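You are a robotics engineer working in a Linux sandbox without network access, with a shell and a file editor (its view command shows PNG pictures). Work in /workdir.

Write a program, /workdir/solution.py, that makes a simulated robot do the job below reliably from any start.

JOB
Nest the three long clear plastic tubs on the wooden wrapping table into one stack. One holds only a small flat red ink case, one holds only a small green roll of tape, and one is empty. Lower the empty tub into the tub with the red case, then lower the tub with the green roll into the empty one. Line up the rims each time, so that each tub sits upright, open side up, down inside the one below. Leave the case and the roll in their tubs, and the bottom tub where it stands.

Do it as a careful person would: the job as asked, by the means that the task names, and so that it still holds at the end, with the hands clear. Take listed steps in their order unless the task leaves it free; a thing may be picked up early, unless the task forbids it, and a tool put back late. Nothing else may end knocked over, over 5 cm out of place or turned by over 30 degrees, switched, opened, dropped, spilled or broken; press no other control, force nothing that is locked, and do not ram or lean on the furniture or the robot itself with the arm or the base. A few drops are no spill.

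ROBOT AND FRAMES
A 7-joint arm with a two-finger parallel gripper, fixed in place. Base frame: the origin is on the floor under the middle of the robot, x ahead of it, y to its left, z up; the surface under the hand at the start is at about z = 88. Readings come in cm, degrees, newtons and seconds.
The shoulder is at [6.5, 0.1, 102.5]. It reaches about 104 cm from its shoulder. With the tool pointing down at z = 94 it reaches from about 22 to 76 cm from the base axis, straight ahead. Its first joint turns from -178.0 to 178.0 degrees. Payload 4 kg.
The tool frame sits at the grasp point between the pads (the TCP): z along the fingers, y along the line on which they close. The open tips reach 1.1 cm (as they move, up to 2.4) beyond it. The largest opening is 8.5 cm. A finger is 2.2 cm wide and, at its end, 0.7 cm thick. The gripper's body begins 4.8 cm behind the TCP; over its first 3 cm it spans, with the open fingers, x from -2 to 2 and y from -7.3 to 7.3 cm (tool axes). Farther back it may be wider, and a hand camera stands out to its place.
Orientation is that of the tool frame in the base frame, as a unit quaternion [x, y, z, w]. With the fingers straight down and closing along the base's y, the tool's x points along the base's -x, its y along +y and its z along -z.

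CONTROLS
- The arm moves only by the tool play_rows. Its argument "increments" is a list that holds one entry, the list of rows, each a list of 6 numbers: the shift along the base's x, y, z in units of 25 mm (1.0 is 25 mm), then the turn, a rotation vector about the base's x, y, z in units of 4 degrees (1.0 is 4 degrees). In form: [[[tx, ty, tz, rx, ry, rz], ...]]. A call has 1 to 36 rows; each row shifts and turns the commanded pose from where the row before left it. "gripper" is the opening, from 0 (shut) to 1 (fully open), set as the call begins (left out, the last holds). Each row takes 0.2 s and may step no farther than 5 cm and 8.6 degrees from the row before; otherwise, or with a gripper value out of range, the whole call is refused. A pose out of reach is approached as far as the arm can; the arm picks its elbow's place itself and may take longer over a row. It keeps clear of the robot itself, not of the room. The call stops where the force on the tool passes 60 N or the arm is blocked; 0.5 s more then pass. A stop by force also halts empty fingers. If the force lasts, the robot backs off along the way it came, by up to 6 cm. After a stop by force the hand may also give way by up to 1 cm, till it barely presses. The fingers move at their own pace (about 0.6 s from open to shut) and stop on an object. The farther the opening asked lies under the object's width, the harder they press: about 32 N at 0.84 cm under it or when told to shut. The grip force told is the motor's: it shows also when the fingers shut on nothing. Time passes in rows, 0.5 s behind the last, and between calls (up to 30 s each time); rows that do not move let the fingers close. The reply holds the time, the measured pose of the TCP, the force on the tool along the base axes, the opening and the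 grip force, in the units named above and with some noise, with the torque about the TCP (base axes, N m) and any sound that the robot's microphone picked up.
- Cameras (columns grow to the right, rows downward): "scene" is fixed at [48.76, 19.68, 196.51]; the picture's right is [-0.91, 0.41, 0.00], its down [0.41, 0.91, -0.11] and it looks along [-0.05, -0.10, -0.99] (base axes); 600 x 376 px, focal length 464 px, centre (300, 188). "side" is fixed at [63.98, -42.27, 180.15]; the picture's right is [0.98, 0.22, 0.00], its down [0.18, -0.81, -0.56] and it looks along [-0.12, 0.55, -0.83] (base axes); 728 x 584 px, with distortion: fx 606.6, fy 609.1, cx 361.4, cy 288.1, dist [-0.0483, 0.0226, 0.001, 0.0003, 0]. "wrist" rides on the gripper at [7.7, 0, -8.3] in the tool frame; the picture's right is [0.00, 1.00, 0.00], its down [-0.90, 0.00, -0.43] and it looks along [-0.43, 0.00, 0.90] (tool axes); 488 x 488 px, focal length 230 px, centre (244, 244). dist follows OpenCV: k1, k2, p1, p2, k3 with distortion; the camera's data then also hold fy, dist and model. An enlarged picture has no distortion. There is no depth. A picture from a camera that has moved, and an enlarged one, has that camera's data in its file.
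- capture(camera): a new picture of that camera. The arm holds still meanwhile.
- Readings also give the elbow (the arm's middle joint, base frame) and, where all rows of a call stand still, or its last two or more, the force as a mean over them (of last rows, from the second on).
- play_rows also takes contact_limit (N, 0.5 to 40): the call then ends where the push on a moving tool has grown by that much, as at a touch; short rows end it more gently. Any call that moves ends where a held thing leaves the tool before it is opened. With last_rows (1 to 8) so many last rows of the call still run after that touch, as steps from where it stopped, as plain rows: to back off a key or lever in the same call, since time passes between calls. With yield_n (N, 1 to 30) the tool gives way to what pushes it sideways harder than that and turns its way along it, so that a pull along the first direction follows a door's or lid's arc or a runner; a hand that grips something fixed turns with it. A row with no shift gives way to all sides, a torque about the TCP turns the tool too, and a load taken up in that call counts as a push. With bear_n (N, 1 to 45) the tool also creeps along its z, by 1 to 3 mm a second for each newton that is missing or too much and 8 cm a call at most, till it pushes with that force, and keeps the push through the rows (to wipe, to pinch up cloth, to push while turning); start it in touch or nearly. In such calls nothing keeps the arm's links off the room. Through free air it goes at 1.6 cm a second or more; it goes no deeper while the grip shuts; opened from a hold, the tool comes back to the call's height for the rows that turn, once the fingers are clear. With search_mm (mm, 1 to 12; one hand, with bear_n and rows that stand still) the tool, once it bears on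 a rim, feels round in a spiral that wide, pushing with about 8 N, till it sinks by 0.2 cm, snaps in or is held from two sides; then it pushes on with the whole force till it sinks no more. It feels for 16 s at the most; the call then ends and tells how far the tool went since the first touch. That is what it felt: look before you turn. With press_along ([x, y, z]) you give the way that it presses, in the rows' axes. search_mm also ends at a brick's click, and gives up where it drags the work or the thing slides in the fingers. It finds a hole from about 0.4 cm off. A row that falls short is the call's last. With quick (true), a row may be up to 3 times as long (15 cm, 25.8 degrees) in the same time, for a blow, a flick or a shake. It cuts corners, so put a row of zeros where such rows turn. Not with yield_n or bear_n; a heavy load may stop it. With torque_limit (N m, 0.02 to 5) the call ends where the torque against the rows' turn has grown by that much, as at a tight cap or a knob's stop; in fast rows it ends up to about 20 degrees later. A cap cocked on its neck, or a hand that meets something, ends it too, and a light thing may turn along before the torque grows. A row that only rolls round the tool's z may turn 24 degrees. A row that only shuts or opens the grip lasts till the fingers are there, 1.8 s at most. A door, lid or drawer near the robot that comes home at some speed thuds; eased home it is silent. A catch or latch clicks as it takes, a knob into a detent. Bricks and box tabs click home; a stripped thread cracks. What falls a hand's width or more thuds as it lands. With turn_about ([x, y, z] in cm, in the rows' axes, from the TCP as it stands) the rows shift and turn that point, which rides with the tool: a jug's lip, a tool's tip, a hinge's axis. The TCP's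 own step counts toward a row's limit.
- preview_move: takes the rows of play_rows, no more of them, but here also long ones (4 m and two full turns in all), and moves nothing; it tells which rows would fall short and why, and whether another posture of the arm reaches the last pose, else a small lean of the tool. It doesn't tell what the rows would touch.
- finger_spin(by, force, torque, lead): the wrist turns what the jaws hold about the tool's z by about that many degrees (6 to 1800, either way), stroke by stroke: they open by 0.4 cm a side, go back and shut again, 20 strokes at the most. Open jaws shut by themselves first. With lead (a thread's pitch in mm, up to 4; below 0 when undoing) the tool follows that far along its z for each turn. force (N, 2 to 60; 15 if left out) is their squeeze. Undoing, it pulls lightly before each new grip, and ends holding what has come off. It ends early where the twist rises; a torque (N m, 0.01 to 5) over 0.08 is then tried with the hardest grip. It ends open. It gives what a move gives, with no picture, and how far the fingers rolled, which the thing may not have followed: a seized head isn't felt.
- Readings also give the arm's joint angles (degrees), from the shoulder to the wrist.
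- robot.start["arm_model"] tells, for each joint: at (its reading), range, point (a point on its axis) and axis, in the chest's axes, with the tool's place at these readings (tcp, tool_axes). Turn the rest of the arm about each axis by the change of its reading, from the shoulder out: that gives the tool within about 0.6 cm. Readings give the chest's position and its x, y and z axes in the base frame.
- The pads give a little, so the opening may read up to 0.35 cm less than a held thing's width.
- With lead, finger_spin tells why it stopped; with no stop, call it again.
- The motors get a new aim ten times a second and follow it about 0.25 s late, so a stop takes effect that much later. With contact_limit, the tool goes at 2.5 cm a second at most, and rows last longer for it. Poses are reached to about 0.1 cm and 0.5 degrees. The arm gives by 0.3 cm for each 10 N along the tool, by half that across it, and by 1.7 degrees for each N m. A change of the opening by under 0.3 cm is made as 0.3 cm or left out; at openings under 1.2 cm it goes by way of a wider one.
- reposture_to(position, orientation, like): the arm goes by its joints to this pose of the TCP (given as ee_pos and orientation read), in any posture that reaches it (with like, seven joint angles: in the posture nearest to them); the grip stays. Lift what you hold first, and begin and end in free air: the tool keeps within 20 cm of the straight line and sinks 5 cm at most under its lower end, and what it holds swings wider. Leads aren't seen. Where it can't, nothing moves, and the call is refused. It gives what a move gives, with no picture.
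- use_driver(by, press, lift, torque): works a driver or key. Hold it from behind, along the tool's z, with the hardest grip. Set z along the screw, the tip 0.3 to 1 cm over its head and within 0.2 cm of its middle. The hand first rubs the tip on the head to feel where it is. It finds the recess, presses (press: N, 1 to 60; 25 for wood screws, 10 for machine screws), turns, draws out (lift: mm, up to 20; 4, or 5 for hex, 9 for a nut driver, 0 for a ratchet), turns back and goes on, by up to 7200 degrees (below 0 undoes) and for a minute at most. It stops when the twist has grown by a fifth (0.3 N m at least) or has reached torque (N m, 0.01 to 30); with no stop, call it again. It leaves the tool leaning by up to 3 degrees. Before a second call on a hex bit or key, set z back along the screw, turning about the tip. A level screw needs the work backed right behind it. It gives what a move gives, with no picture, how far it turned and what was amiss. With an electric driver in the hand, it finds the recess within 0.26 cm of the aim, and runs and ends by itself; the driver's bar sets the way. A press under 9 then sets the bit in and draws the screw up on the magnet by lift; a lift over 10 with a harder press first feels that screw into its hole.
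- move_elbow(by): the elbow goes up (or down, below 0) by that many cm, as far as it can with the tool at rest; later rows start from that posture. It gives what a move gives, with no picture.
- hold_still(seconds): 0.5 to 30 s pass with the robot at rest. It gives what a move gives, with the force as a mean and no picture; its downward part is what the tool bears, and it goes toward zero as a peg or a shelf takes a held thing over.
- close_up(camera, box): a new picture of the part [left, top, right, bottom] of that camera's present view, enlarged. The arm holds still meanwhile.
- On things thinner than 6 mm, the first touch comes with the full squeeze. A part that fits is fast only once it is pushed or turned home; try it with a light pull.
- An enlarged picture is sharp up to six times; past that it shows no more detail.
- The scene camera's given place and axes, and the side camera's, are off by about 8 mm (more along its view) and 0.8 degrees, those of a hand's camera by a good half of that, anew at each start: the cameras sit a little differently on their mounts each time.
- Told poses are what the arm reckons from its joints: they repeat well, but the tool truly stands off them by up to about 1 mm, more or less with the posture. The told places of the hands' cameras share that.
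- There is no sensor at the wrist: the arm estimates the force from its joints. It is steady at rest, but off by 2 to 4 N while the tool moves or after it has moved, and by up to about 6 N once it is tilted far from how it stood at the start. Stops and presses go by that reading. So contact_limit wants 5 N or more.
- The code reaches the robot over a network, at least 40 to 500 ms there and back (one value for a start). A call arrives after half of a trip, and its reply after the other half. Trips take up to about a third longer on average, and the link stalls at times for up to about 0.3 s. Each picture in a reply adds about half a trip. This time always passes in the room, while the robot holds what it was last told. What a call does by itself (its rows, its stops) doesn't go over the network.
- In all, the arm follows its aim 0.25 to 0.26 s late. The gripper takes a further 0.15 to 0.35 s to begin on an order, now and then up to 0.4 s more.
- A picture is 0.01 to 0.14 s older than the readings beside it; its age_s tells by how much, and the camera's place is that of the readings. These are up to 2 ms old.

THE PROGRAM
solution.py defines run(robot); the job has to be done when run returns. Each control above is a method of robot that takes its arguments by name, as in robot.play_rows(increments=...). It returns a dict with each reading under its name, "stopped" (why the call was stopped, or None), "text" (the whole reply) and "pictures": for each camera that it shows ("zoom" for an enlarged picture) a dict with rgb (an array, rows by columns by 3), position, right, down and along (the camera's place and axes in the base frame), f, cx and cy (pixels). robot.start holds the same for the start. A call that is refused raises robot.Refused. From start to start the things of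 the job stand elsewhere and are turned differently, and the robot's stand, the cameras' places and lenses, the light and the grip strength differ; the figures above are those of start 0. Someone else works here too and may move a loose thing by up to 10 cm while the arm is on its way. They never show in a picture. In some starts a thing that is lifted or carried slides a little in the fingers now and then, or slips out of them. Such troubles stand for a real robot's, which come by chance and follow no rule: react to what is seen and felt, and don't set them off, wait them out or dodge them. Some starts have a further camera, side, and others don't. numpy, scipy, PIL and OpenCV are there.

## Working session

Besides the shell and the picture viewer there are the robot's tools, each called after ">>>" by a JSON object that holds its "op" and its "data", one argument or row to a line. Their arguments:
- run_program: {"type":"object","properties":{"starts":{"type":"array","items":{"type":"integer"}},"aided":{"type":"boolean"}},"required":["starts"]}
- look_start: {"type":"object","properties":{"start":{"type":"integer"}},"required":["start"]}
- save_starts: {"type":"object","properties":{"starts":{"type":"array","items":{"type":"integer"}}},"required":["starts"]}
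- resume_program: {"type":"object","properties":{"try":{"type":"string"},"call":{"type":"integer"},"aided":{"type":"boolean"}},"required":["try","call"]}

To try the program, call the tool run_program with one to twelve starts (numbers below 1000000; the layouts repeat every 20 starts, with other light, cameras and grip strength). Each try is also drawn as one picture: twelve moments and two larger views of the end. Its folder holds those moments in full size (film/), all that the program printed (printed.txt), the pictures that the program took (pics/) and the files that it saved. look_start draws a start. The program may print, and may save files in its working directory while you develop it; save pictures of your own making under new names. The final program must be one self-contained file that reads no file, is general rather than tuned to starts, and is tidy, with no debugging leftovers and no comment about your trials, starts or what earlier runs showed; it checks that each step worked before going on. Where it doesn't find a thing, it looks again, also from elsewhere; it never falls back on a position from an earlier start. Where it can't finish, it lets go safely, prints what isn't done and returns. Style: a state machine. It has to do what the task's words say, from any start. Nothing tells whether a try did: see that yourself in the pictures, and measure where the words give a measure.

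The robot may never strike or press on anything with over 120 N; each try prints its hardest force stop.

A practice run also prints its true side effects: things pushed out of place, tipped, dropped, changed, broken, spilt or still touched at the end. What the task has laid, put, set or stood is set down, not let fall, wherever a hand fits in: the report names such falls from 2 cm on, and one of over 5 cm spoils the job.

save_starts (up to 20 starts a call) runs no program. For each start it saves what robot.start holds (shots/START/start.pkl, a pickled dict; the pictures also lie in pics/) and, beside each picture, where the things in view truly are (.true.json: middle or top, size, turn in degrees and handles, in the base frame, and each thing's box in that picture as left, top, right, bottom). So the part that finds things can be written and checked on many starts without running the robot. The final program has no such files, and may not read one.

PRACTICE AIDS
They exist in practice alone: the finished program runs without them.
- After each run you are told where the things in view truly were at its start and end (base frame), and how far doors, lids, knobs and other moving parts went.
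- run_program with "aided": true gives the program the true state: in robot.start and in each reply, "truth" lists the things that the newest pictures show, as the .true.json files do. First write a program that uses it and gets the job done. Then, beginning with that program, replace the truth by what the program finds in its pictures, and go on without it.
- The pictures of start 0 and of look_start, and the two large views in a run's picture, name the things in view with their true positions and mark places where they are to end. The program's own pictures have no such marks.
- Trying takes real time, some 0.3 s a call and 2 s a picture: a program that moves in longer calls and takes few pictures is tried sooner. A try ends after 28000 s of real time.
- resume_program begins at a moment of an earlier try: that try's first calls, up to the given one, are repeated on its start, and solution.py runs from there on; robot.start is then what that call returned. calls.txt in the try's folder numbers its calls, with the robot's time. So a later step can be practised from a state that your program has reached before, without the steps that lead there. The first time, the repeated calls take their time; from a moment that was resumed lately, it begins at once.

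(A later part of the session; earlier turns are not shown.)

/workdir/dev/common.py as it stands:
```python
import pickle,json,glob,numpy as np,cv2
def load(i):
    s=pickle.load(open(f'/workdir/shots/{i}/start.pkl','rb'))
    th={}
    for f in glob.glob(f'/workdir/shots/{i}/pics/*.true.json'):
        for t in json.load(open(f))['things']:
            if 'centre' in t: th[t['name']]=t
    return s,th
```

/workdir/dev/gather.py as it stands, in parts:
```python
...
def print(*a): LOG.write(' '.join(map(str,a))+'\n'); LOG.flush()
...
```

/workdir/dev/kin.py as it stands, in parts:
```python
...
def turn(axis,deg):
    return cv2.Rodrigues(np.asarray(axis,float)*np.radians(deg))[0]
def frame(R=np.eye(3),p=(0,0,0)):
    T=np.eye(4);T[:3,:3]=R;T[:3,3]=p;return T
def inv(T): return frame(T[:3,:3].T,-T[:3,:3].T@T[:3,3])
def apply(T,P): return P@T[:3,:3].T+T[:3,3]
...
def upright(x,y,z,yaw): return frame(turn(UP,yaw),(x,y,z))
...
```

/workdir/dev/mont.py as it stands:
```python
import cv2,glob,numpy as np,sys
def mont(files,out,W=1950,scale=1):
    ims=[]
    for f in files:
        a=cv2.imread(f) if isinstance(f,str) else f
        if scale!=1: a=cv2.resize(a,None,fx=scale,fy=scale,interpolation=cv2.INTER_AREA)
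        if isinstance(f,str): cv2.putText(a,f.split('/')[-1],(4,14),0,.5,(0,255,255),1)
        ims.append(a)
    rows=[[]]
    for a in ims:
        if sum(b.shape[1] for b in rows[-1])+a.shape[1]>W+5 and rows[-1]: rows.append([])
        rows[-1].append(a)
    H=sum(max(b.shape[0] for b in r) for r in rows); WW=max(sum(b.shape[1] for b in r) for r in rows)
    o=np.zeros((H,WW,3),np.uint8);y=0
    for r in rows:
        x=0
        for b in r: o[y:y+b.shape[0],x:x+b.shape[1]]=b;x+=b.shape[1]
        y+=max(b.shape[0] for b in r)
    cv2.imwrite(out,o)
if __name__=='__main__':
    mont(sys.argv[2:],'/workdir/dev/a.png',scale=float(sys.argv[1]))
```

View /workdir/dev/a.png

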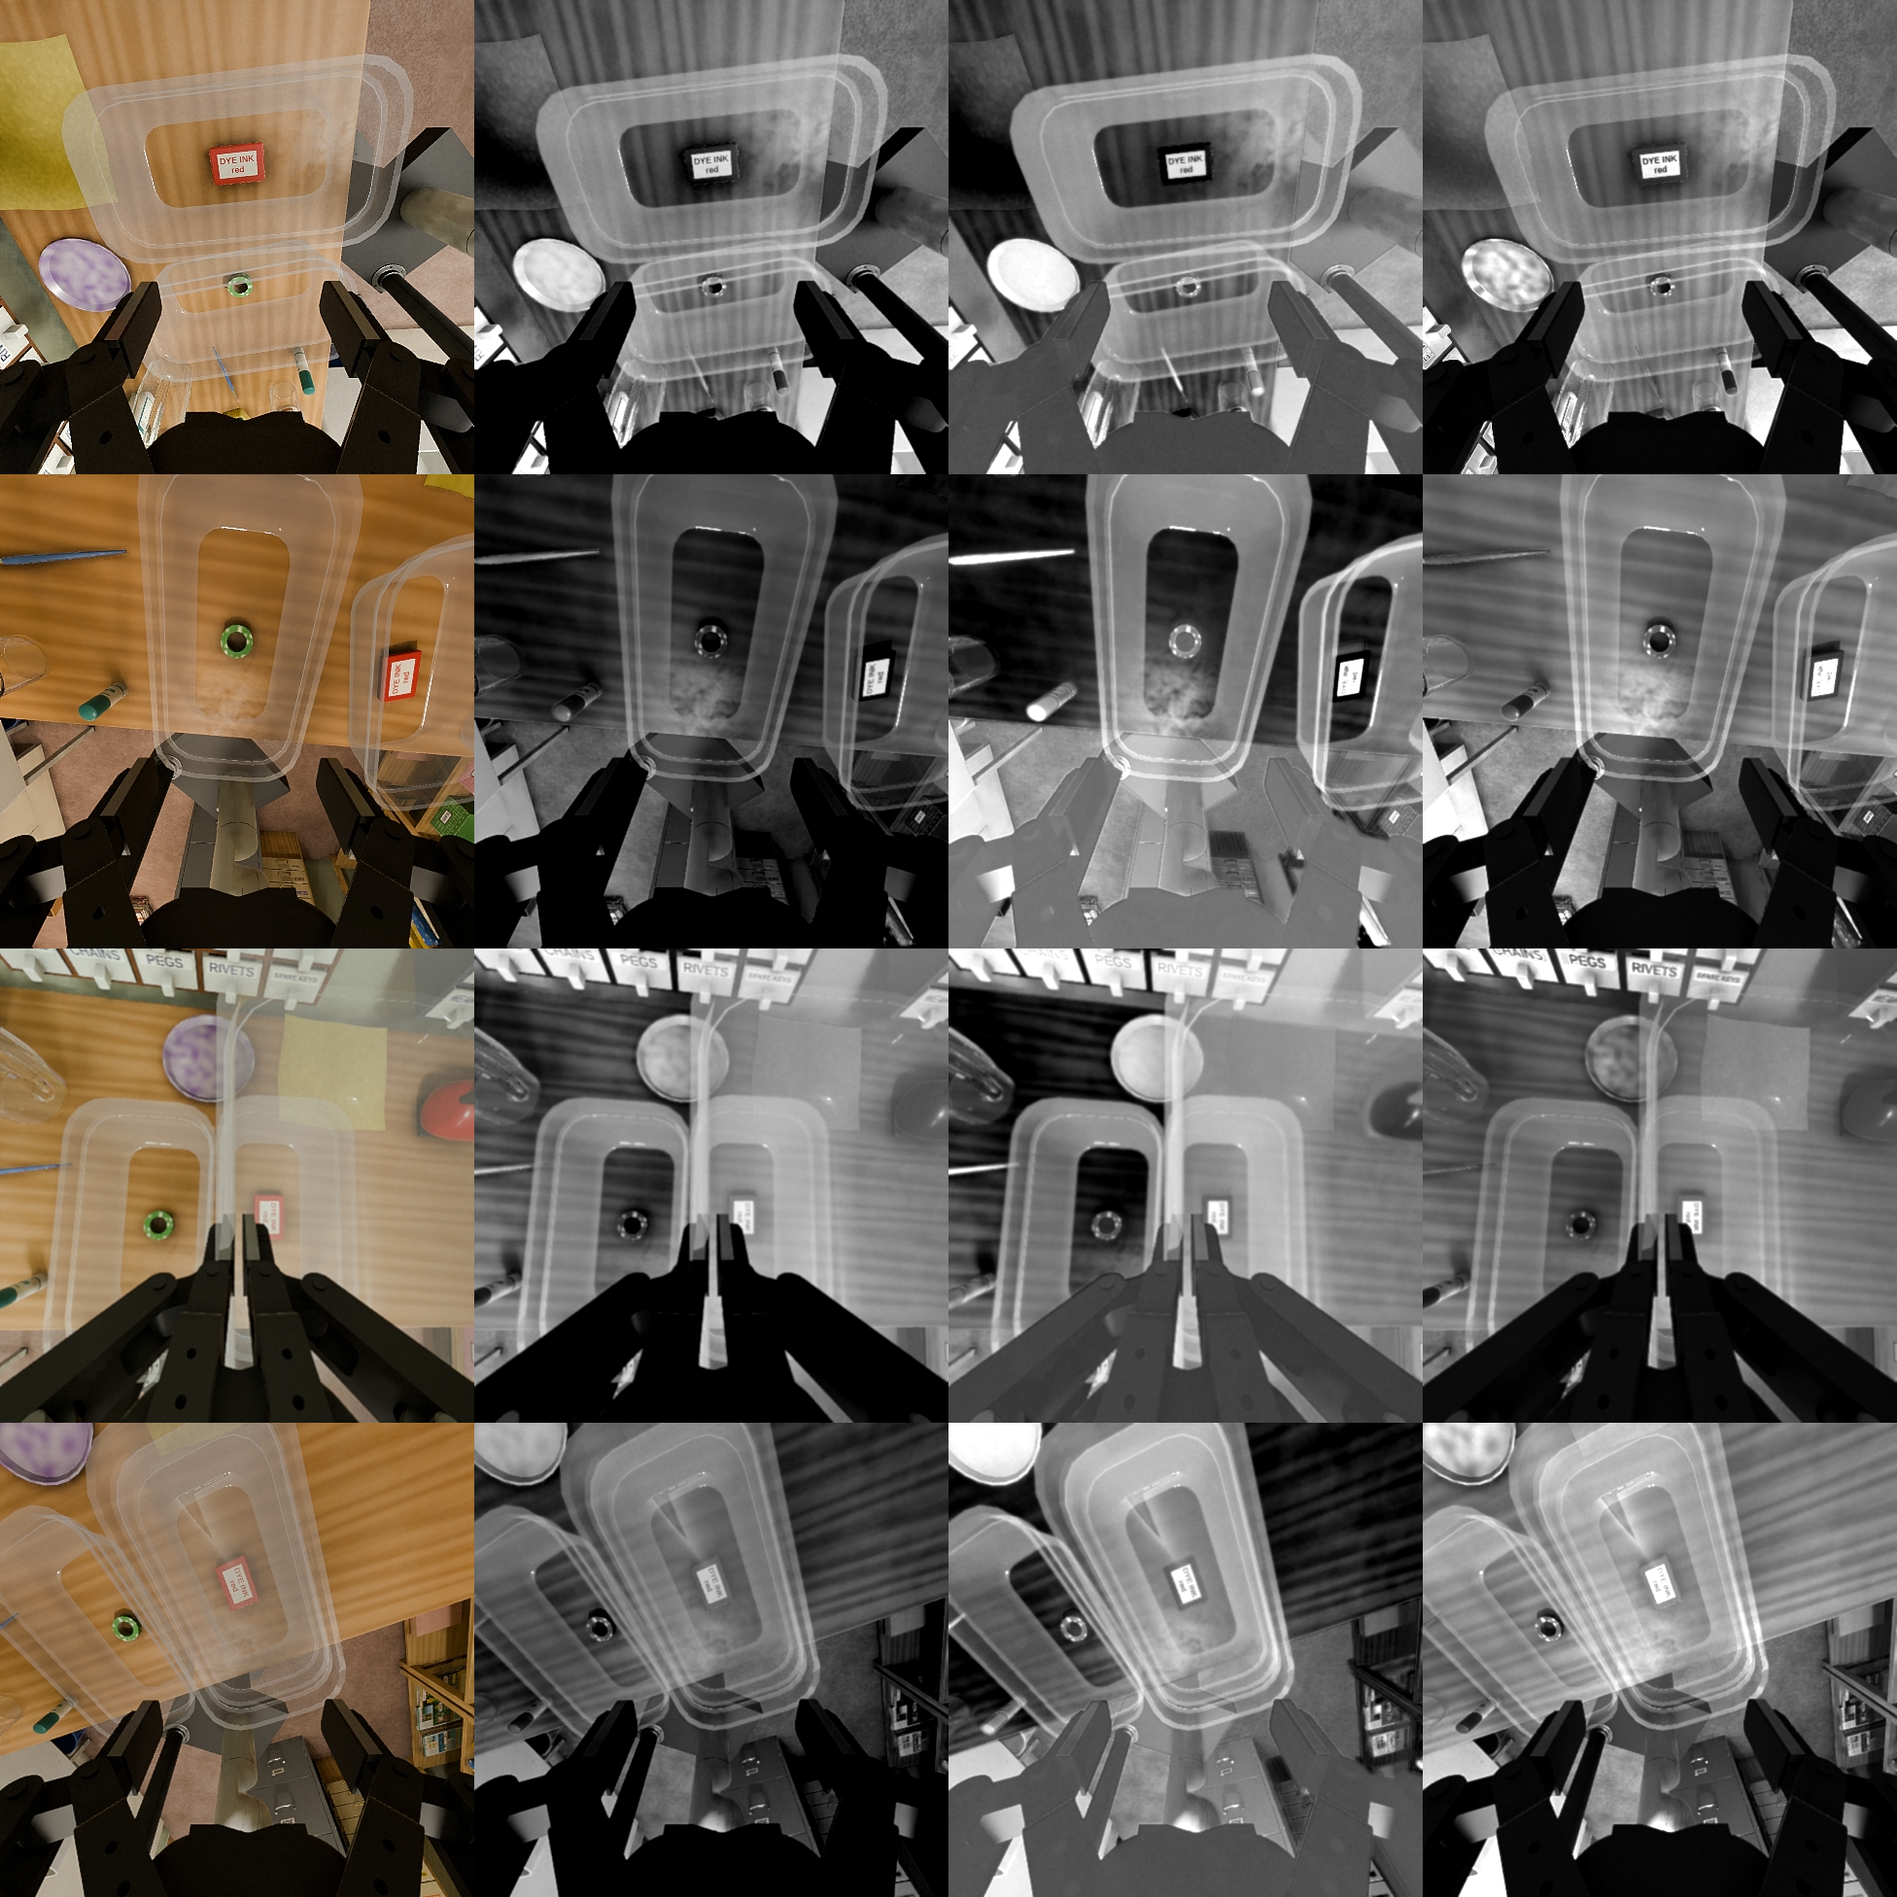

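```bash
cd /workdir; cat > dev/geo.py <<'E'
import sys,pickle,glob,cv2,numpy as np
sys.path.insert(0,'/workdir/dev')
from kin import *
from scipy.optimize import least_squares
from scipy.ndimage import map_coordinates
def ring(a,b,r,z,corners=True):
    P=[];N=[]
    for sx in(1,-1):
        for t in np.linspace(-1,1,7): P.append((sx*a,t*(b-4.9 if b>7.5 else b-3.5),z));N.append((sx,0,0))
        for t in np.linspace(-1,1,21): P.append((t*(a-4.9 if b>7.5 else a-3.5),sx*b,z));N.append((0,sx,0))
    if corners:
      for sx in(1,-1):
        for sy in(1,-1):
            for ang in (15,45,75):
                c,s=np.cos(np.radians(ang)),np.sin(np.radians(ang)); rr=r*np.cos(np.radians(15))
                P.append((sx*(a-r+rr*c),sy*(b-r+rr*s),z));N.append((sx*c,sy*s,0))
    return np.array(P),np.array(N)
class V:
    def __init__(s,pic):
        x=pic['rgb'].astype(np.float32); s.rgb=pic['rgb']; s.F=cv2.GaussianBlur(x[...,2]-.5*x[...,0],(0,0),.8)
        s.T=frame(np.column_stack([pic['right'],pic['down'],pic['along']]),pic['position']); s.f=pic['f']; s.c=np.array([pic['cx'],pic['cy']])
        s.dark=cv2.dilate((x.max(2)<35).astype(np.uint8),np.ones((5,5)))
    def proj(s,P,e):
        Q=apply(inv(s.T@delta(e)),P); return s.c+s.f*Q[:,:2]/np.maximum(Q[:,2:],.1)-.5
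def delta(e): return frame(turn(e[3:6],1),e[:3])
def samp(F,uv): return map_coordinates(F,[uv[...,1],uv[...,0]],order=1,mode='nearest')
def match(v,e,T,P,N,sign,reach):
    W=apply(T,P);Nw=N@T[:3,:3].T; t=np.cross(T[:3,2],Nw)
    uv=v.proj(W,e); d=v.proj(W+.05*t,e)-uv; n=np.c_[-d[:,1],d[:,0]]; n/=np.linalg.norm(n,axis=1)[:,None]+1e-9
    n*=np.sign(((v.proj(W+.05*Nw,e)-uv)*n).sum(1))[:,None]
    s=np.arange(-reach-1,reach+1.01,.5); tt=np.c_[-n[:,1],n[:,0]]
    pr=sum(samp(v.F,uv[:,None]+s[None,:,None]*n[:,None]+k*tt[:,None]) for k in(-2,0,2))/3
    g=(pr[:,4:]-pr[:,:-4])*np.reshape(sign,(-1,1)); s=s[2:-2]
    i=np.clip(g.argmax(1),1,len(s)-2);k=np.arange(len(P));a,b,c=g[k,i-1],g[k,i],g[k,i+1]
    off=s[i]+.5*np.clip((a-c)/(2*(a-2*b+c)-1e-9),-1,1)
    H,Wd=v.F.shape
    ok=(b>3)&(b>=a)&(b>=c)&(uv>4).all(1)&(uv[:,0]<Wd-4)&(uv[:,1]<(H-4 if H!=Wd else 275))
    return uv+off[:,None]*n,n,ok,b
def tub(t): return upright(*t['centre'][:2],t['centre'][2]+6.5,t['yaw'])
def views(d):
    out=[]
    for f in sorted(glob.glob(d+'/s0[2-7]*wrist.pkl')):
        r=pickle.load(open(f,'rb')); out.append((V(r['pictures']['wrist']),[tub(r['all'][n]) for n in('felt tote','scrap tote','lace tote')],f))
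    return out
def rings(g): return [ring(g[0],g[1],g[2],g[3]),ring(g[4],g[5],g[6],g[7])]
def collect(vs,e,g,reach):
    obs=[]
    for v,Ts,f in vs:
        for T in Ts:
            if np.hypot(*(T[:2,3]-v.T[:2,3]))>30: continue
            for j,(P,N) in enumerate(rings(g)):
                cam=apply(inv(T),v.T[:3,3][None])[0]
                ang=np.degrees(np.arctan2(((cam-P)*N).sum(1),cam[2]-P[:,2]))
                uv,n,ok,b=match(v,e,T,P,N,-np.ones(len(P)) if j==0 else np.ones(len(P)),reach)
                if j==1: ok&=ang<0
                if j==0 and INNER: ok&=ang<0
                obs.append((v,T,j,uv,n,ok,ang))
    return obs
INNER=True
def res(obs,e,g):
    R=rings(g); return np.concatenate([((v.proj(apply(T,R[j][0]),e)-uv)*n).sum(1)[ok] for v,T,j,uv,n,ok,ang in obs])
if __name__=='__main__':
    dirs=sorted(glob.glob('/workdir/runs/008_*'))+['/workdir/runs/007_start1']
    VS=[views(d) for d in dirs]; g=np.array([16.8,9.3,4.5,0,13.8,6.3,2.5,-12.3]); E=np.zeros((len(VS),6))
    for reach in (14,10,6,4,3):
        O=[collect(vs,e,g,reach) for vs,e in zip(VS,E)]
        for i,o in enumerate(O): E[i]=least_squares(lambda e:np.r_[res(o,e,g),e*.5],E[i],loss='cauchy',f_scale=reach/5).x
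        if reach<=6:
            S=None
            def fun(x): return np.concatenate([np.r_[res(o,x[8+6*i:14+6*i],x[:8]),x[8+6*i:14+6*i]*.5] for i,o in enumerate(O)])
            ns=[len(res(o,E[i],g))+6 for i,o in enumerate(O)]; S=np.zeros((sum(ns),8+6*len(O)),bool);S[:,:8]=1;k=0
            for i,n in enumerate(ns): S[k:k+n,8+6*i:14+6*i]=1;k+=n
            x=least_squares(fun,np.r_[g,E.ravel()],loss='cauchy',f_scale=reach/5,jac_sparsity=S,max_nfev=25).x; g=x[:8];E=x[8:].reshape(-1,6)
        print(reach,g.round(2),np.median(np.abs(np.concatenate([res(o,e,g) for o,e in zip(O,E)]))))
    for d,e,o in zip(dirs,E,O): print(d[-8:],e.round(2),np.median(np.abs(res(o,e,g))).round(2),len(res(o,e,g)))
    pickle.dump((dirs,E,g),open('/workdir/dev/cal.pkl','wb'))
E
time python3 dev/geo.py
```

```text
14 [ 16.8   9.3   4.5   0.   13.8   6.3   2.5 -12.3] 0.9755837886293085
10 [ 16.8   9.3   4.5   0.   13.8   6.3   2.5 -12.3] 0.9560310663742027
6 [ 16.77   9.3    4.65   0.12  13.73   6.27   2.96 -12.64] 0.4829499792732114
4 [ 16.81   9.32   4.68   0.04  13.77   6.29   3.05 -12.76] 0.36631373447661436
3 [ 16.82   9.33   4.69   0.    13.77   6.29   3.06 -12.79] 0.34101706246239377
_start10 [-0.26  0.45  0.16  0.61  0.77  0.39] 0.51 576
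_start11 [ 0.17 -0.07  0.23  0.21 -0.32 -0.02] 0.41 554
8_start2 [ 0.14  0.17  0.48 -0.11  0.1   0.42] 0.41 600
8_start3 [-0.22  0.1  -0.15  0.1  -0.07  0.07] 0.27 647
8_start4 [ 0.12 -0.19 -0.28  0.44  0.02 -0.01] 0.31 707
8_start5 [-0.37  0.47 -0.09 -0.38  0.07 -0.05] 0.37 636
8_start6 [0.25 0.44 0.58 0.24 0.2  0.17] 0.37 752
8_start7 [ 0.03 -0.1  -0.08 -0.36 -0.32 -0.1 ] 0.35 623
8_start8 [-0.15  0.14 -0.31  0.01  0.07 -0.38] 0.25 679
8_start9 [-0.35  0.35 -0.29  0.58  0.18  0.39] 0.3 705
7_start1 [ 0.44  0.35 -0.77  0.45 -0.21  0.08] 0.35 673
real	0m19.707s
user	0m19.334s
sys	0m0.235s
```

```bash
cd /workdir; cat > dev/geo2.py <<'E'
from geo import *
dirs,E,g=pickle.load(open('/workdir/dev/cal.pkl','rb'))
VS=[views(d) for d in dirs]
ims=[]
for z in (0,-3,-12.8):
    xs,ys=np.meshgrid(np.arange(8,19,.02),np.arange(2,11,.02)); acc=np.zeros(xs.shape);cnt=acc+1e-6
    for vs,e in zip(VS,E):
        for v,Ts,f in vs:
            for T in Ts:
                cam=apply(inv(T),v.T[:3,3][None])[0]
                if abs(cam[0])>14 or abs(cam[1])>7: continue
                for sx in(1,-1):
                  for sy in(1,-1):
                    P=np.stack([sx*xs,sy*ys,xs*0+z],-1).reshape(-1,3); uv=v.proj(apply(T,P),e).astype(np.float32).reshape(*xs.shape,2)
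                    ok=(uv>2).all(2)&(uv[...,0]<485)&(uv[...,1]<275)
                    if ok.mean()<.95: continue
                    a=cv2.remap(v.F,uv[...,0],uv[...,1],cv2.INTER_LINEAR); acc+=(a-a.mean())*ok;cnt+=ok
    a=acc/cnt; a=cv2.cvtColor(cv2.normalize(a,None,0,255,cv2.NORM_MINMAX).astype(np.uint8),cv2.COLOR_GRAY2BGR)
    for x in range(8,19): cv2.line(a,(int((x-8)*50),0),(int((x-8)*50),8),(0,255,255))
    for y in range(2,11): cv2.line(a,(0,int((y-2)*50)),(8,int((y-2)*50)),(0,255,255))
    if z!=-3:
        P,N=rings(g)[z!=0]
        for p in P: cv2.circle(a,(int((p[0]-8)*50),int((p[1]-2)*50)),2,(0,0,255),-1)
    ims.append(a); print(z,cnt.max())
cv2.imwrite('/workdir/dev/a.png',np.hstack(ims))
# residual by view angle for rim outer
import geo; geo.INNER=False
A=[];R=[];J=[]
for vs,e in zip(VS,E):
    for v,T,j,uv,n,ok,ang in collect(vs,e,g,4):
        P,N=rings(g)[j]; W=apply(T,P); sc=((v.proj(W+.1*N@T[:3,:3].T,e)-v.proj(W,e))*n).sum(1)*10
        r=((uv-v.proj(W,e))*n).sum(1)/sc
        A+=list(ang[ok]);R+=list(r[ok]);J+=[j]*ok.sum()
A,R,J=map(np.array,(A,R,J))
for j in(0,1):
  for lo in range(-60,50,10):
    m=(J==j)&(A>lo)&(A<lo+10)
    if m.sum()>10: print(j,lo,m.sum(),np.percentile(R[m],[25,50,75]).round(2))
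E
cd dev; python3 geo2.py
```

```text
0 73.000001
-3 82.000001
-12.8 145.000001
0 -60 14 [0.05 0.07 0.09]
0 -50 166 [-0.04 -0.01  0.02]
0 -40 849 [-0.07 -0.01  0.06]
0 -30 874 [-0.03  0.    0.03]
0 -20 733 [-0.03  0.01  0.03]
0 -10 173 [-0.17 -0.02  0.03]
0 0 81 [-0.1  -0.06 -0.01]
0 10 103 [-0.02  0.08  0.19]
0 20 250 [-0.1  -0.05 -0.01]
0 30 245 [-0.06 -0.03  0.01]
1 -50 138 [-0.04 -0.01  0.01]
1 -40 408 [-0.03  0.02  0.05]
1 -30 1035 [-0.08 -0.02  0.06]
1 -20 1704 [-0.05 -0.    0.05]
1 -10 1150 [-0.04  0.01  0.04]
```

View /workdir/dev/a.png

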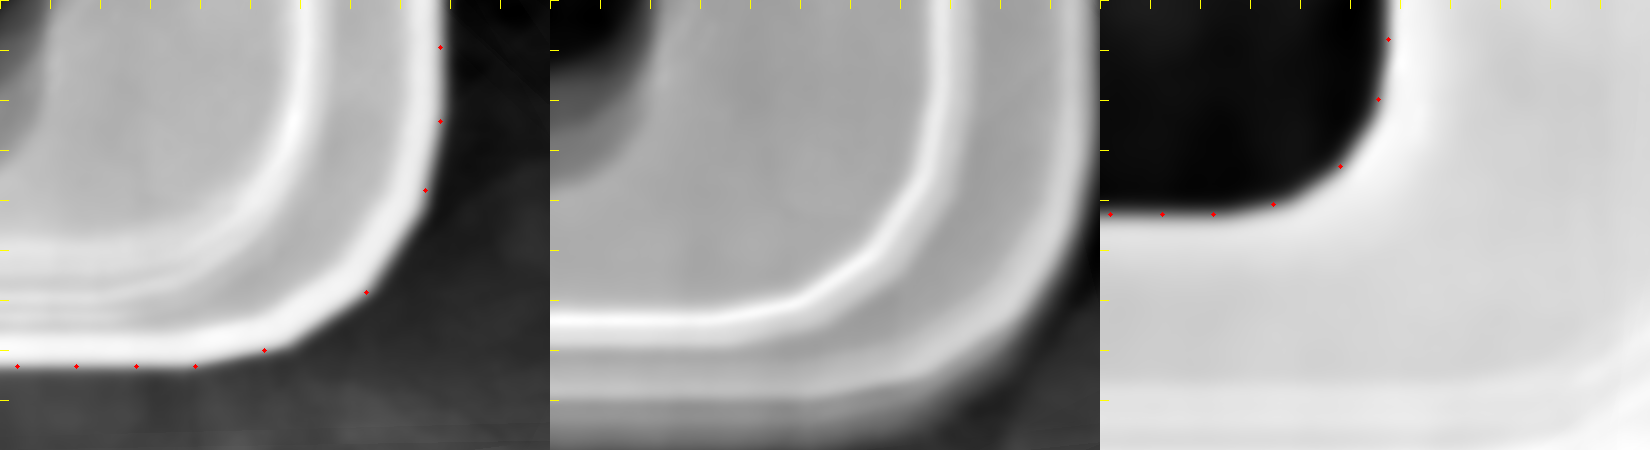

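```bash
cd /workdir/dev; cat > geo3.py <<'E'
from geo import *
dirs,E,g=pickle.load(open('/workdir/dev/cal.pkl','rb'))
VS=[views(d) for d in dirs]
for name,g0,sign in (('rim in',[16.22,8.72,4.1,-.1],1),('rib in',[15.7,8.25,3.6,-3],1),('rib out',[16.35,8.9,4.3,-3],-1)):
  for lo,hi in((-70,-10),(8,60)):
    x=np.array(g0,float)
    for reach in(3,2,1.5):
        obs=[];P,N=ring(*x)
        for vs,e in zip(VS,E):
            for v,Ts,f in vs:
                for T in Ts:
                    if np.hypot(*(T[:2,3]-v.T[:2,3]))>30: continue
                    cam=apply(inv(T),v.T[:3,3][None])[0]
                    ang=np.degrees(np.arctan2(((cam-P)*N).sum(1),cam[2]-P[:,2]))
                    uv,n,ok,b=match(v,e,T,P,N,sign*np.ones(len(P)),reach)
                    obs.append((v,e,T,uv,n,ok&(ang>lo)&(ang<hi),b))
        def fun(x):
            P=ring(*x)[0];return np.concatenate([((v.proj(apply(T,P),e)-uv)*n).sum(1)[ok] for v,e,T,uv,n,ok,b in obs])
        x=least_squares(fun,x,loss='cauchy',f_scale=.5).x
    print(name,lo,x.round(2),len(fun(x)),np.median(np.abs(fun(x))).round(2),np.median(np.concatenate([o[-1][o[-2]] for o in obs])).round(1))
E
python3 geo3.py
cat > held.py <<'E'
import sys,pickle,cv2,numpy as np
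from mont import mont
ims=[]
for f in sys.argv[1:]:
    r=pickle.load(open(f,'rb')); a=list(r['pictures'].values())[0]['rgb']
    x=a.astype(np.float32); F=x[...,2]-.5*x[...,0]; F=F[:300]
    o=cv2.cvtColor(np.clip((F+20)*2.3,0,255).astype(np.uint8),cv2.COLOR_GRAY2BGR); cv2.putText(o,f.split('runs/')[-1][:-4],(4,290),0,.5,(0,255,255),1); ims.append(cv2.resize(o,None,fx=1.33,fy=1.33))
mont(ims,'/workdir/dev/a.png',W=1960)
E
python3 held.py $(ls ../runs/008_start{3,7,10}/*{lift,hover}_wrist.pkl)
```

```text
rim in -70 [16.21  8.72  4.41 -0.21] 1622 0.31 9.6
rim in 8 [16.15  8.67  4.38 -0.19] 558 0.33 30.4
rib in -70 [15.79  8.32  4.1  -3.37] 2318 0.35 12.4
rib in 8 [15.75  8.33  4.19 -3.29] 620 0.24 23.9
rib out -70 [16.39  8.91  4.47 -3.06] 1964 0.33 10.4
rib out 8 [16.44  8.92  4.49 -3.03] 620 0.36 18.2
```

View /workdir/dev/a.png

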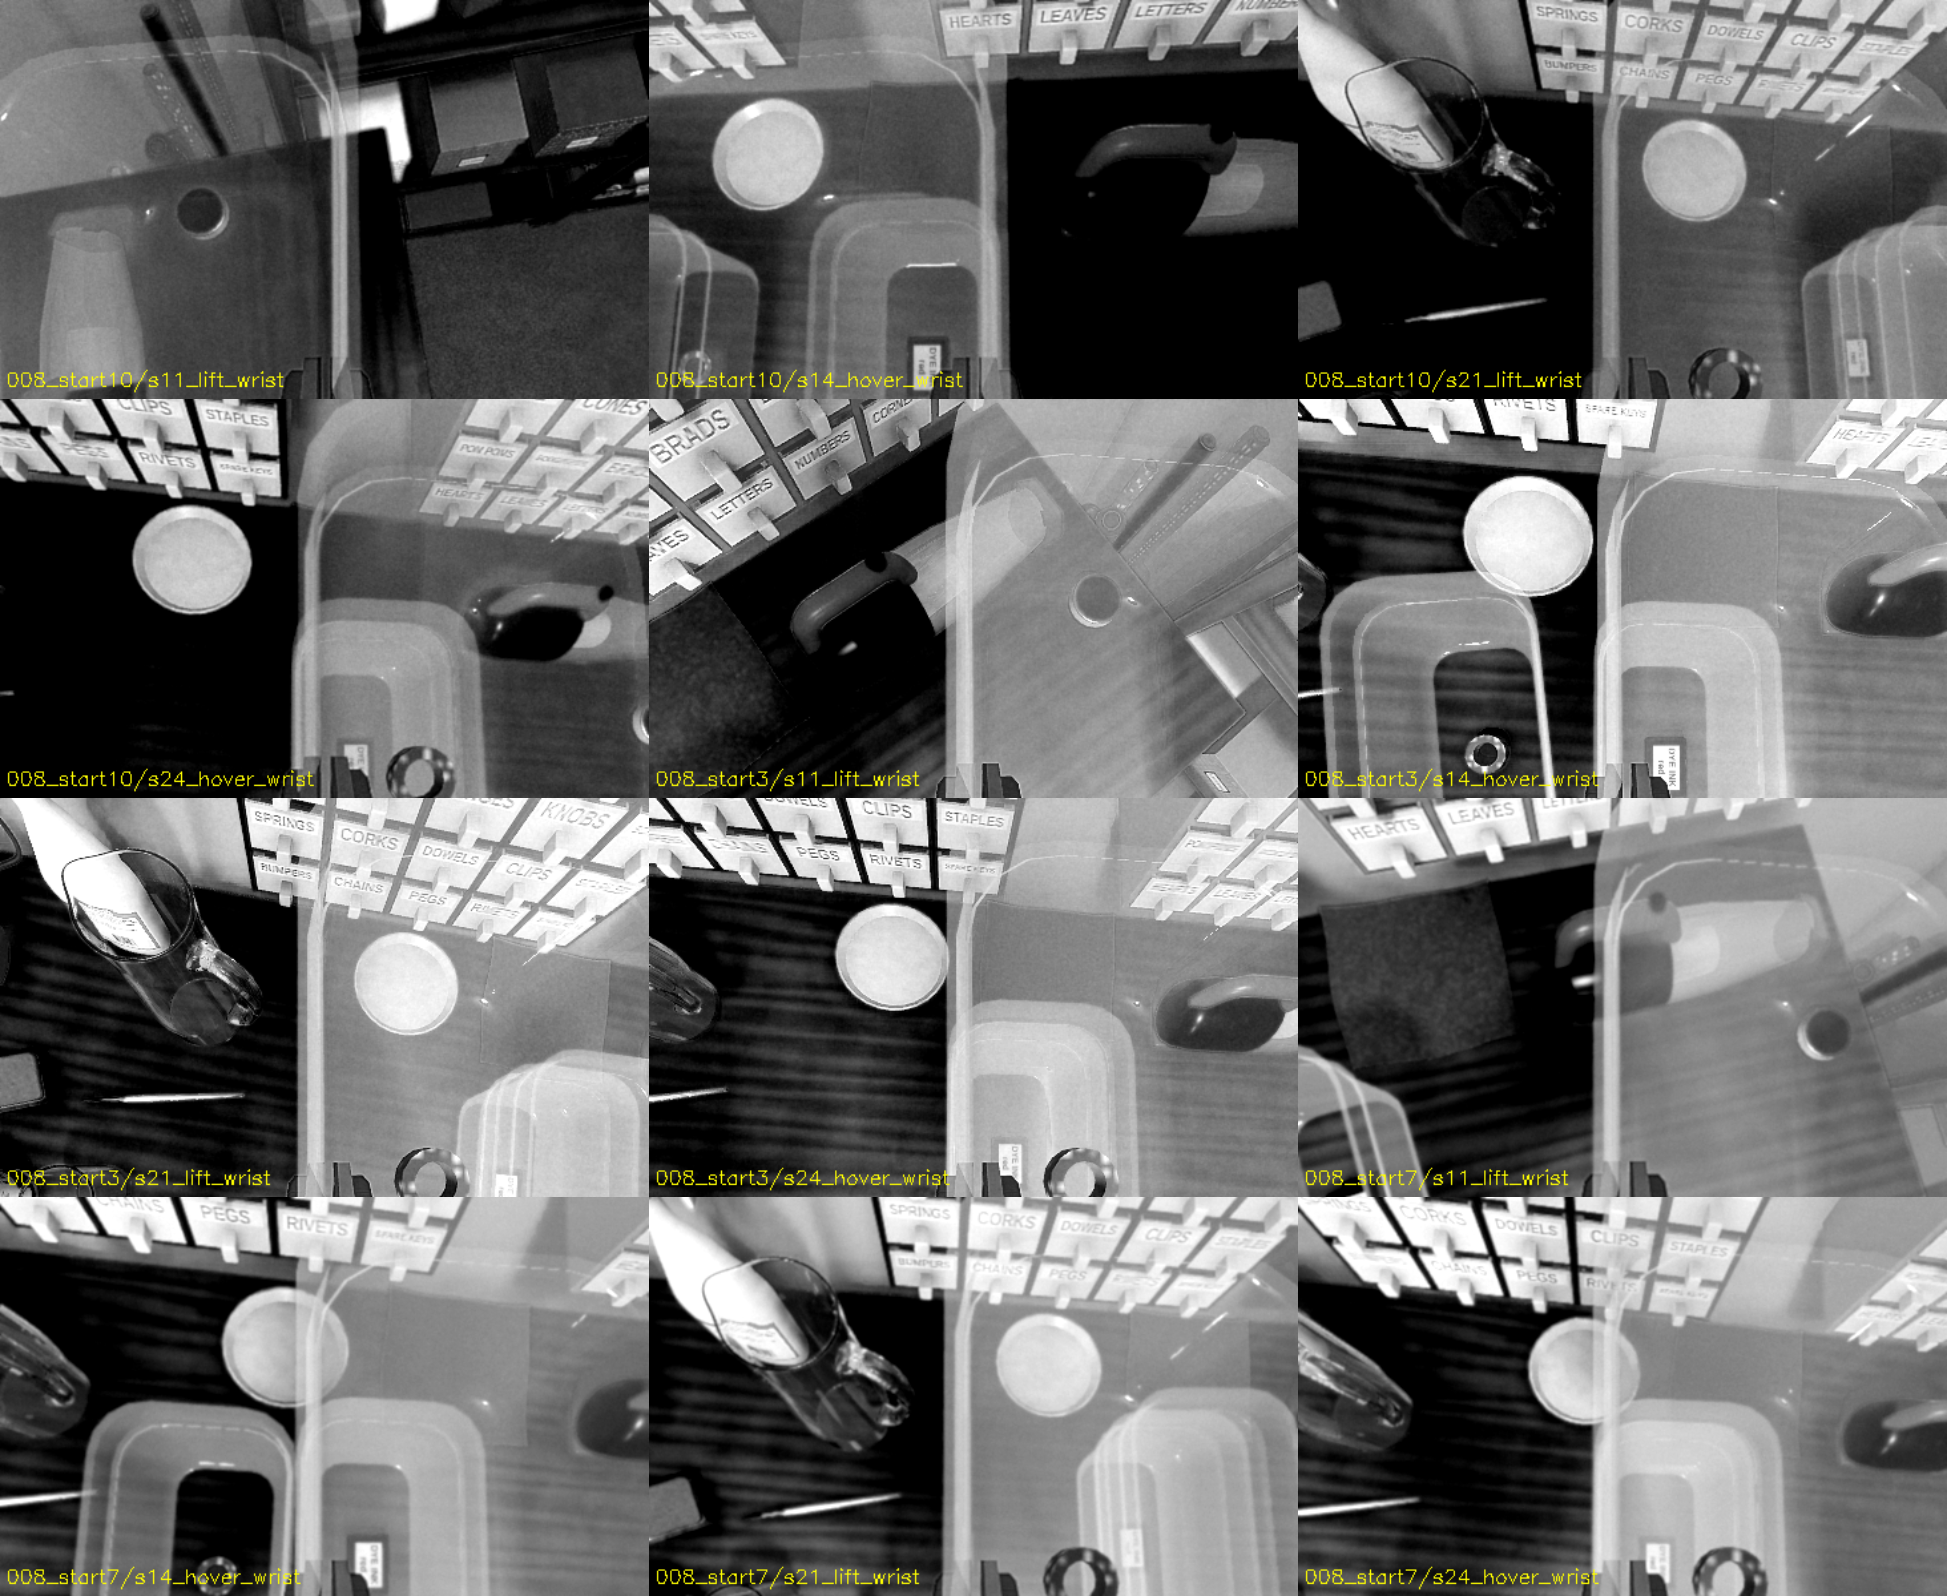

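```bash
cd /workdir; for s in 2 3 7 10 11; do echo == $s; grep -E "INHAND|left the|PLAN" runs/008_start$s/log.txt | cut -c1-150 | awk '{printf "%s\n",$0}' | sed 's/INHAND//' | uniq -f1 | head -40; done; python3 - <<'E'
import sys; sys.path.insert(0,'dev')
from common import *
for i in range(20):
    s,th=load(i); p=s['pictures']
    print(i,s['ee_pos'],[round(x) for x in s['joint angles']],{k:(v['rgb'].shape[:2],round(v['f']),v.get('model')) for k,v in p.items()}) if i<8 else 0
E
```

```text
== 2
PLAN {'tilt': 0.0, 'side': -1.0, 'pitch': 30.0, 'spin': 91.0, 'm': 27.5, 'room': 5.4, 'floor_z': 107.0}
    lift. [0.1  0.12 0.11] -0.0 0 [90.1, 103.1]
    lift. [-0.01  0.11 -0.22] -0.1 1 [92.6, 105.9]
    lift. [ 0.09  0.13 -0.19] -0.0 0 [97.4, 110.5]
    lift. [ 0.03  0.16 -0.49] 0.5 1 [101.5, 114.9]
    lift. [ 0.01  0.11 -0.52] -0.1 1 [106.4, 119.7]
    lift [ 0.08  0.18 -0.52] -0.1 1 [106.4, 119.7]
    hover. [ 0.03  0.14 -0.55] -0.2 0 [106.4, 119.7]
    hover. [ 0.09  0.13 -0.53] 0.2 1 [106.3, 119.7]
    hover. [ 0.06  0.13 -0.54] -0.5 0 [106.3, 119.6]
    hover. [ 0.06  0.18 -0.49] -0.5 1 [106.3, 119.7]
    hover. [ 0.05  0.13 -0.46] -0.1 0 [106.4, 119.6]
    above [-0.   -0.05 -0.05] -0.1 1 [102.2, 115.6]
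    low [-0.05  0.03  0.  ] 0.1 0 [93.4, 106.5]
PLAN {'tilt': 0.0, 'side': 1.0, 'pitch': 30.0, 'spin': 10.0, 'm': 34.2, 'room': 21.2, 'floor_z': 112.5}
    lift. [-0.05 -0.28 -2.12] 0.8 0 [88.0, 101.0]
    lift. [-0.05 -0.22 -2.13] 0.2 0 [90.7, 103.9]
52 lift 74.3 [27.74, 42.64, 110.65] F [0.7, 0.8, 1.3] T [-0.19, 0.14, -0.38] w 0.0 23.2 [48, 11, -37, 93, 36, 65, -59] stopped in row 5: the held thin
    lift. [  0.04   2.58 -11.46] 7.8 0 [88.0, 101.0]
    lift [  0.12   2.52 -11.46] 7.8 0 [88.0, 101.0]
stopped in row 5: the held thing left the tool; the commanded pose is now the measured one
PLAN {'tilt': 0.0, 'side': 1.0, 'pitch': 30.0, 'spin': 2.0, 'm': 35.1, 'room': 23.3, 'floor_z': 112.5}
    lift. [-0.12 -0.09  0.08] -0.0 0 [90.0, 103.1]
    lift. [-0.11 -0.14  0.02] -0.1 0 [93.0, 106.1]
    lift. [-0.11 -0.14 -0.21] 0.1 1 [99.1, 112.5]
    lift. [-0.13 -0.17 -0.21] 0.1 1 [105.5, 118.9]
    lift. [-0.15 -0.1  -0.19] 0.0 0 [112.2, 125.4]
    lift [-0.15 -0.1  -0.19] 0.0 0 [112.1, 125.4]
    hover. [-0.11 -0.2  -0.84] -0.0 1 [111.2, 125.0]
    hover. [-0.13 -0.22 -0.79] 0.3 1 [111.5, 125.1]
    hover. [-0.16 -0.17 -0.87] 0.2 1 [111.3, 124.8]
    hover. [-0.13 -0.17 -0.83] 0.7 1 [111.4, 125.0]
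    hover. [-0.07 -0.17 -0.89] 0.2 1 [111.4, 125.1]
    hover. [-0.12 -0.17 -0.79] -0.3 1 [111.2, 124.9]
    hover [-0.12 -0.17 -0.79] -0.3 1 [111.3, 124.9]
    above [-0.03 -0.02 -0.11] 0.2 1 [107.6, 121.2]
    low [-0.12 -0.01 -0.37] -0.0 0 [98.8, 112.0]
== 3
PLAN {'tilt': 0.0, 'side': 1.0, 'pitch': 30.0, 'spin': 38.0, 'm': 27.8, 'room': 8.1, 'floor_z': 107.0}
    lift. [ 0.03 -0.06  0.14] 0.2 0 [90.2, 103.4]
    lift. [ 0.04 -0.03  0.17] 0.7 0 [93.1, 106.2]
    lift. [0.01 0.   0.11] 0.2 0 [97.6, 110.9]
    lift. [ 0.03 -0.06  0.17] 0.6 0 [102.2, 115.4]
    lift. [ 0.03 -0.05  0.11] 0.3 1 [107.2, 120.5]
    lift [ 0.03 -0.05  0.11] 0.3 1 [107.1, 120.4]
    hover. [ 0.03 -0.05  0.1 ] 0.7 0 [106.9, 120.2]
    hover. [0.02 0.02 0.2 ] 0.1 0 [107.1, 120.2]
    hover. [ 0.02  0.01 -0.28] 0.1 1 [106.5, 120.0]
    hover. [ 0.01 -0.09 -0.84] 0.5 1 [105.8, 119.4]
    hover. [ 0.11 -0.14 -0.82] 0.7 1 [105.9, 119.5]
    hover. [ 0.03 -0.12 -0.82] -0.0 1 [105.8, 119.6]
    above [-0.04  0.04 -0.43] -0.0 2 [101.5, 115.4]
    low [-0.14  0.   -0.45] 0.7 0 [93.4, 106.5]
PLAN {'tilt': 0.0, 'side': 1.0, 'pitch': 30.0, 'spin': 6.0, 'm': 26.8, 'room': 15.1, 'floor_z': 112.5}
    lift. [-0.   -0.06 -0.05] -0.1 1 [89.8, 103.1]
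    lift. [ 0.06 -0.02 -0.02] -0.1 0 [93.0, 106.2]
    lift. [ 0.06 -0.05 -0.01] -0.1 1 [99.4, 112.6]
    lift. [ 0.07 -0.02 -0.  ] -0.1 0 [105.7, 118.9]
    lift. [ 0.02 -0.05 -0.04] 0.1 0 [112.3, 125.5]
    hover. [ 0.07 -0.07 -0.06] -0.1 0 [112.5, 125.6]
    hover. [ 0.08  0.02 -0.02] -0.2 0 [112.4, 125.6]
    hover. [ 0.09 -0.    0.02] 0.5 0 [112.3, 125.6]
    hover. [ 0.09 -0.   -0.04] 0.0 0 [112.4, 125.6]
    above [-0.01 -0.09 -0.33] 0.0 1 [107.5, 120.9]
    low [-0.08 -0.08 -0.23] 0.0 0 [98.8, 112.0]
== 7
PLAN {'tilt': 0.0, 'side': 1.0, 'pitch': 30.0, 'spin': 18.0, 'm': 23.7, 'room': 12.1, 'floor_z': 107.0}
    lift. [ 0.06 -0.11  0.06] 0.0 0 [89.9, 103.0]
    lift. [ 0.06 -0.07  0.01] 0.5 1 [93.0, 106.2]
    lift. [ 0.02 -0.14 -0.02] 0.0 0 [97.6, 110.7]
    lift. [ 0.   -0.1   0.04] -0.1 0 [102.2, 115.3]
    lift. [-0.   -0.13 -0.4 ] -0.1 0 [106.5, 119.8]
    hover. [-0.   -0.17 -0.36] -0.2 0 [106.5, 119.7]
    hover. [ 0.07 -0.11 -0.33] -0.1 1 [106.5, 119.8]
    hover. [ 0.05 -0.1  -0.41] 0.2 1 [106.5, 119.8]
    hover. [ 0.01 -0.13 -0.42] -0.0 0 [106.5, 119.8]
    hover. [ 0.05 -0.17 -0.42] -0.3 1 [106.4, 119.8]
    hover. [ 0.05 -0.16 -0.37] -0.1 1 [106.4, 119.8]
    hover. [ 0.05 -0.18 -0.43] -0.3 1 [106.5, 119.8]
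    hover [-0.01 -0.1  -0.43] -0.3 1 [106.5, 119.8]
    above [0.03 0.04 0.13] 0.2 0 [102.4, 115.5]
    low [-0.12  0.05  0.1 ] 0.2 0 [93.4, 106.5]
PLAN {'tilt': 0.0, 'side': 1.0, 'pitch': 30.0, 'spin': 2.0, 'm': 29.5, 'room': 12.3, 'floor_z': 112.5}
    lift. [ 0.07 -0.07 -0.02] 0.2 0 [90.0, 103.0]
    lift. [ 0.1  -0.09 -0.  ] -0.0 1 [92.9, 106.2]
    lift. [ 0.01 -0.07  0.01] -0.0 0 [99.4, 112.5]
    lift. [ 0.06 -0.06 -0.02] -0.1 0 [105.9, 119.0]
    lift. [ 0.09 -0.07  0.  ] -0.1 0 [112.4, 125.5]
    lift [ 0.02 -0.14  0.1 ] -0.1 0 [112.3, 125.6]
    hover. [ 0.05 -0.13  0.02] -0.1 1 [112.4, 125.7]
    hover. [ 0.05 -0.11  0.04] -0.3 0 [112.4, 125.5]
    hover. [ 0.02 -0.14  0.04] -0.3 0 [112.4, 125.5]
    hover. [ 0.06 -0.06  0.03] 0.3 0 [112.5, 125.7]
    hover [ 0.14  0.   -0.07] 0.3 0 [112.4, 125.5]
    above [-0.07  0.04  0.09] 0.2 0 [107.9, 121.1]
    low [-0.06  0.08  0.11] 0.1 0 [98.8, 112.0]
== 10
PLAN {'tilt': 0.0, 'side': -1.0, 'pitch': 30.0, 'spin': 100.0, 'm': 29.0, 'room': 5.5, 'floor_z': 107.0}
    lift. [ 0.01  0.15 -0.01] 0.2 0 [89.9, 102.9]
    lift. [-0.01  0.09  0.02] -0.2 0 [92.9, 106.1]
    lift. [-0.09  0.11 -0.01] 0.3 0 [97.6, 110.8]
    lift. [-0.02  0.14 -0.06] 0.2 0 [102.1, 115.4]
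    lift. [-0.07  0.12  0.  ] -0.3 0 [106.8, 120.1]
    lift [0.01 0.06 0.  ] -0.3 0 [106.8, 120.1]
    hover. [ 0.02  0.15 -0.01] -0.4 0 [106.9, 120.1]
    hover. [-0.03  0.03  0.04] -0.6 0 [106.9, 120.0]
    hover. [-0.04 -0.02 -0.03] 0.1 0 [107.0, 120.2]
    hover. [-0.07  0.08 -0.07] -0.8 0 [106.9, 120.0]
    hover. [-0.06  0.01 -0.03] -0.2 0 [106.8, 120.1]
    hover. [-0.06 -0.01 -0.1 ] -0.0 0 [106.8, 119.9]
    hover [-0.06 -0.01 -0.1 ] -0.0 0 [106.8, 119.8]
    above [-0.    0.06 -0.34] -0.0 0 [102.0, 115.3]
    low [-0.06  0.04 -0.39] 0.1 0 [93.4, 106.5]
PLAN {'tilt': 0.0, 'side': 1.0, 'pitch': 30.0, 'spin': 2.0, 'm': 29.9, 'room': 25.4, 'floor_z': 112.4}
    lift. [ 0.01 -0.01 -0.  ] 0.5 0 [89.8, 102.9]
    lift. [ 0.01 -0.06 -0.02] -0.1 1 [93.0, 106.2]
    lift. [ 0.01 -0.12 -0.39] -0.2 0 [98.9, 112.1]
    lift. [ 0.09 -0.11 -0.44] -0.1 0 [105.3, 118.5]
    lift. [ 0.03 -0.15 -0.36] -0.2 0 [111.9, 125.0]
    lift [ 0.03 -0.15 -0.36] -0.2 0 [111.9, 125.1]
    hover. [ 0.04 -0.2  -0.41] -0.1 1 [111.9, 125.2]
    hover. [ 0.02 -0.22 -0.99] 0.6 1 [111.0, 124.7]
    hover. [ 0.06 -0.31 -1.64] -0.0 1 [110.4, 124.1]
    hover. [-0.   -0.33 -1.7 ] 0.3 1 [110.2, 124.0]
    hover. [ 0.03 -0.28 -1.71] 0.3 1 [110.4, 124.1]
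    hover. [ 0.03 -0.29 -1.73] 0.3 1 [110.4, 124.1]
    above [ 0.13 -0.06 -0.03] 0.8 1 [107.5, 121.3]
    low [-0.08 -0.16  0.13] -0.1 0 [98.8, 112.0]
== 11
PLAN {'tilt': 0.0, 'side': -1.0, 'pitch': 30.0, 'spin': 106.0, 'm': 31.9, 'room': 5.8, 'floor_z': 107.0}
    lift. [0.17 0.16 0.04] -0.1 0 [89.9, 103.0]
    lift. [0.15 0.12 0.01] 0.3 1 [93.0, 106.2]
    lift. [ 0.13  0.09 -0.06] -0.3 0 [97.4, 110.6]
    lift. [ 0.17  0.13 -0.01] 0.2 0 [102.1, 115.3]
24 lift 44.3 [62.94, -3.58, 117.75] F [0.0, -1.6, 0.9] T [0.2, 0.17, 0.07] w 0.0 20.0 [11, 21, 3, 64, 24, 77, -67] stopped in row 4: the held thing le
    lift. [  0.2    0.43 -18.1 ] -3.9 3 [88.0, 102.0]
    lift [  0.23   0.65 -18.5 ] -3.9 1 [88.0, 101.2]
stopped in row 4: the held thing left the tool; the commanded pose is now the measured one
PLAN {'tilt': 0.0, 'side': -1.0, 'pitch': 30.0, 'spin': 110.0, 'm': 29.4, 'room': 5.7, 'floor_z': 107.0}
    lift. [-0.08  0.15  0.08] 0.1 0 [90.0, 103.2]
    lift. [-0.03  0.15  0.01] 0.1 0 [92.9, 106.2]
    lift. [-0.02  0.08  0.02] 0.1 0 [97.6, 110.9]
    lift. [-0.08  0.12  0.01] 0.1 0 [102.1, 115.4]
    lift. [-0.07  0.12  0.06] 0.0 0 [106.9, 120.1]
    hover. [-0.02  0.09  0.05] -0.7 0 [106.9, 120.2]
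    hover. [-0.08  0.22 -0.41] -0.4 1 [106.3, 119.8]
    hover. [-0.06  0.16 -0.37] -0.0 1 [106.4, 119.8]
    hover. [-0.07  0.16 -0.41] -0.3 1 [106.5, 119.9]
    hover. [-0.05  0.19 -0.39] 0.3 1 [106.4, 119.8]
    hover. [ 0.01  0.23 -0.38] -0.1 1 [106.3, 119.7]
    above [ 0.07  0.02 -0.49] -0.1 1 [101.7, 115.3]
    low [-0.06  0.06 -0.49] -0.1 0 [93.4, 106.5]
PLAN {'tilt': 0.0, 'side': 1.0, 'pitch': 30.0, 'spin': 6.0, 'm': 33.2, 'room': 22.2, 'floor_z': 112.5}
    lift. [ 0.06 -0.19 -2.11] 0.8 0 [88.0, 101.0]
    lift. [ 0.1  -0.24 -2.16] 0.1 0 [90.7, 103.9]
    lift. [ 0.04 -0.21 -2.16] -0.0 0 [97.3, 110.4]
    lift. [ 0.11 -0.16 -2.09] -0.0 0 [103.7, 116.8]
    lift. [-0.01 -0.21 -2.11] -0.0 0 [110.3, 123.4]
    lift [ 0.06 -0.14 -2.11] -0.0 0 [110.3, 123.4]
    hover. [ 0.07 -0.22 -2.1 ] 0.7 0 [110.2, 123.5]
    hover. [ 0.04 -0.18 -2.09] 0.7 0 [110.2, 123.5]
    hover. [ 0.09 -0.16 -2.14] 0.5 0 [110.4, 123.4]
    hover. [ 0.07 -0.28 -2.17] 0.2 0 [110.4, 123.4]
    hover. [ 0.16 -0.19 -2.14] -0.0 0 [110.2, 123.4]
    above [-0.08  0.   -0.03] -0.1 0 [107.8, 120.9]
    low [-0.1  -0.07 -0.26] 0.0 0 [98.8, 111.9]
0 [37.34, 4.55, 118.56] [103, -12, 80, 82, 12, 100, 159] {'scene': ((376, 600), 464, None), 'wrist': ((488, 488), 230, None), 'side': ((584, 728), 607, 'radial')}
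1 [37.08, -25.56, 115.95] [-27, 12, 17, 72, -4, 96, -137] {'scene': ((376, 600), 472, None), 'wrist': ((488, 488), 230, None), 'side': ((584, 728), 473, 'radial')}
2 [44.41, 10.18, 112.25] [-17, 16, -44, 78, 11, 90, 154] {'scene': ((376, 600), 290, None), 'wrist': ((488, 488), 230, None), 'side': ((584, 728), 556, 'radial')}
3 [45.61, 0.92, 112.95] [128, -36, 83, 80, 36, 102, 142] {'scene': ((376, 600), 288, None), 'wrist': ((488, 488), 230, None), 'side': ((584, 728), 553, 'radial')}
4 [41.63, 19.53, 118.39] [16, 14, -18, 65, 5, 101, 147] {'scene': ((376, 600), 372, None), 'wrist': ((488, 488), 230, None), 'side': ((584, 728), 667, 'radial')}
5 [43.93, 2.0, 111.97] [-49, 30, -88, 82, 31, 96, 145] {'scene': ((376, 600), 286, None), 'wrist': ((488, 488), 230, None), 'side': ((584, 728), 701, 'radial')}
6 [45.23, 8.56, 110.67] [-31, 22, -65, 80, 20, 90, 148] {'scene': ((376, 600), 418, None), 'wrist': ((488, 488), 230, None), 'side': ((584, 728), 640, 'radial')}
7 [37.57, -1.89, 112.51] [108, -35, 66, 93, 32, 101, 140] {'scene': ((376, 600), 516, None), 'wrist': ((488, 488), 230, None), 'side': ((584, 728), 473, 'radial')}
```

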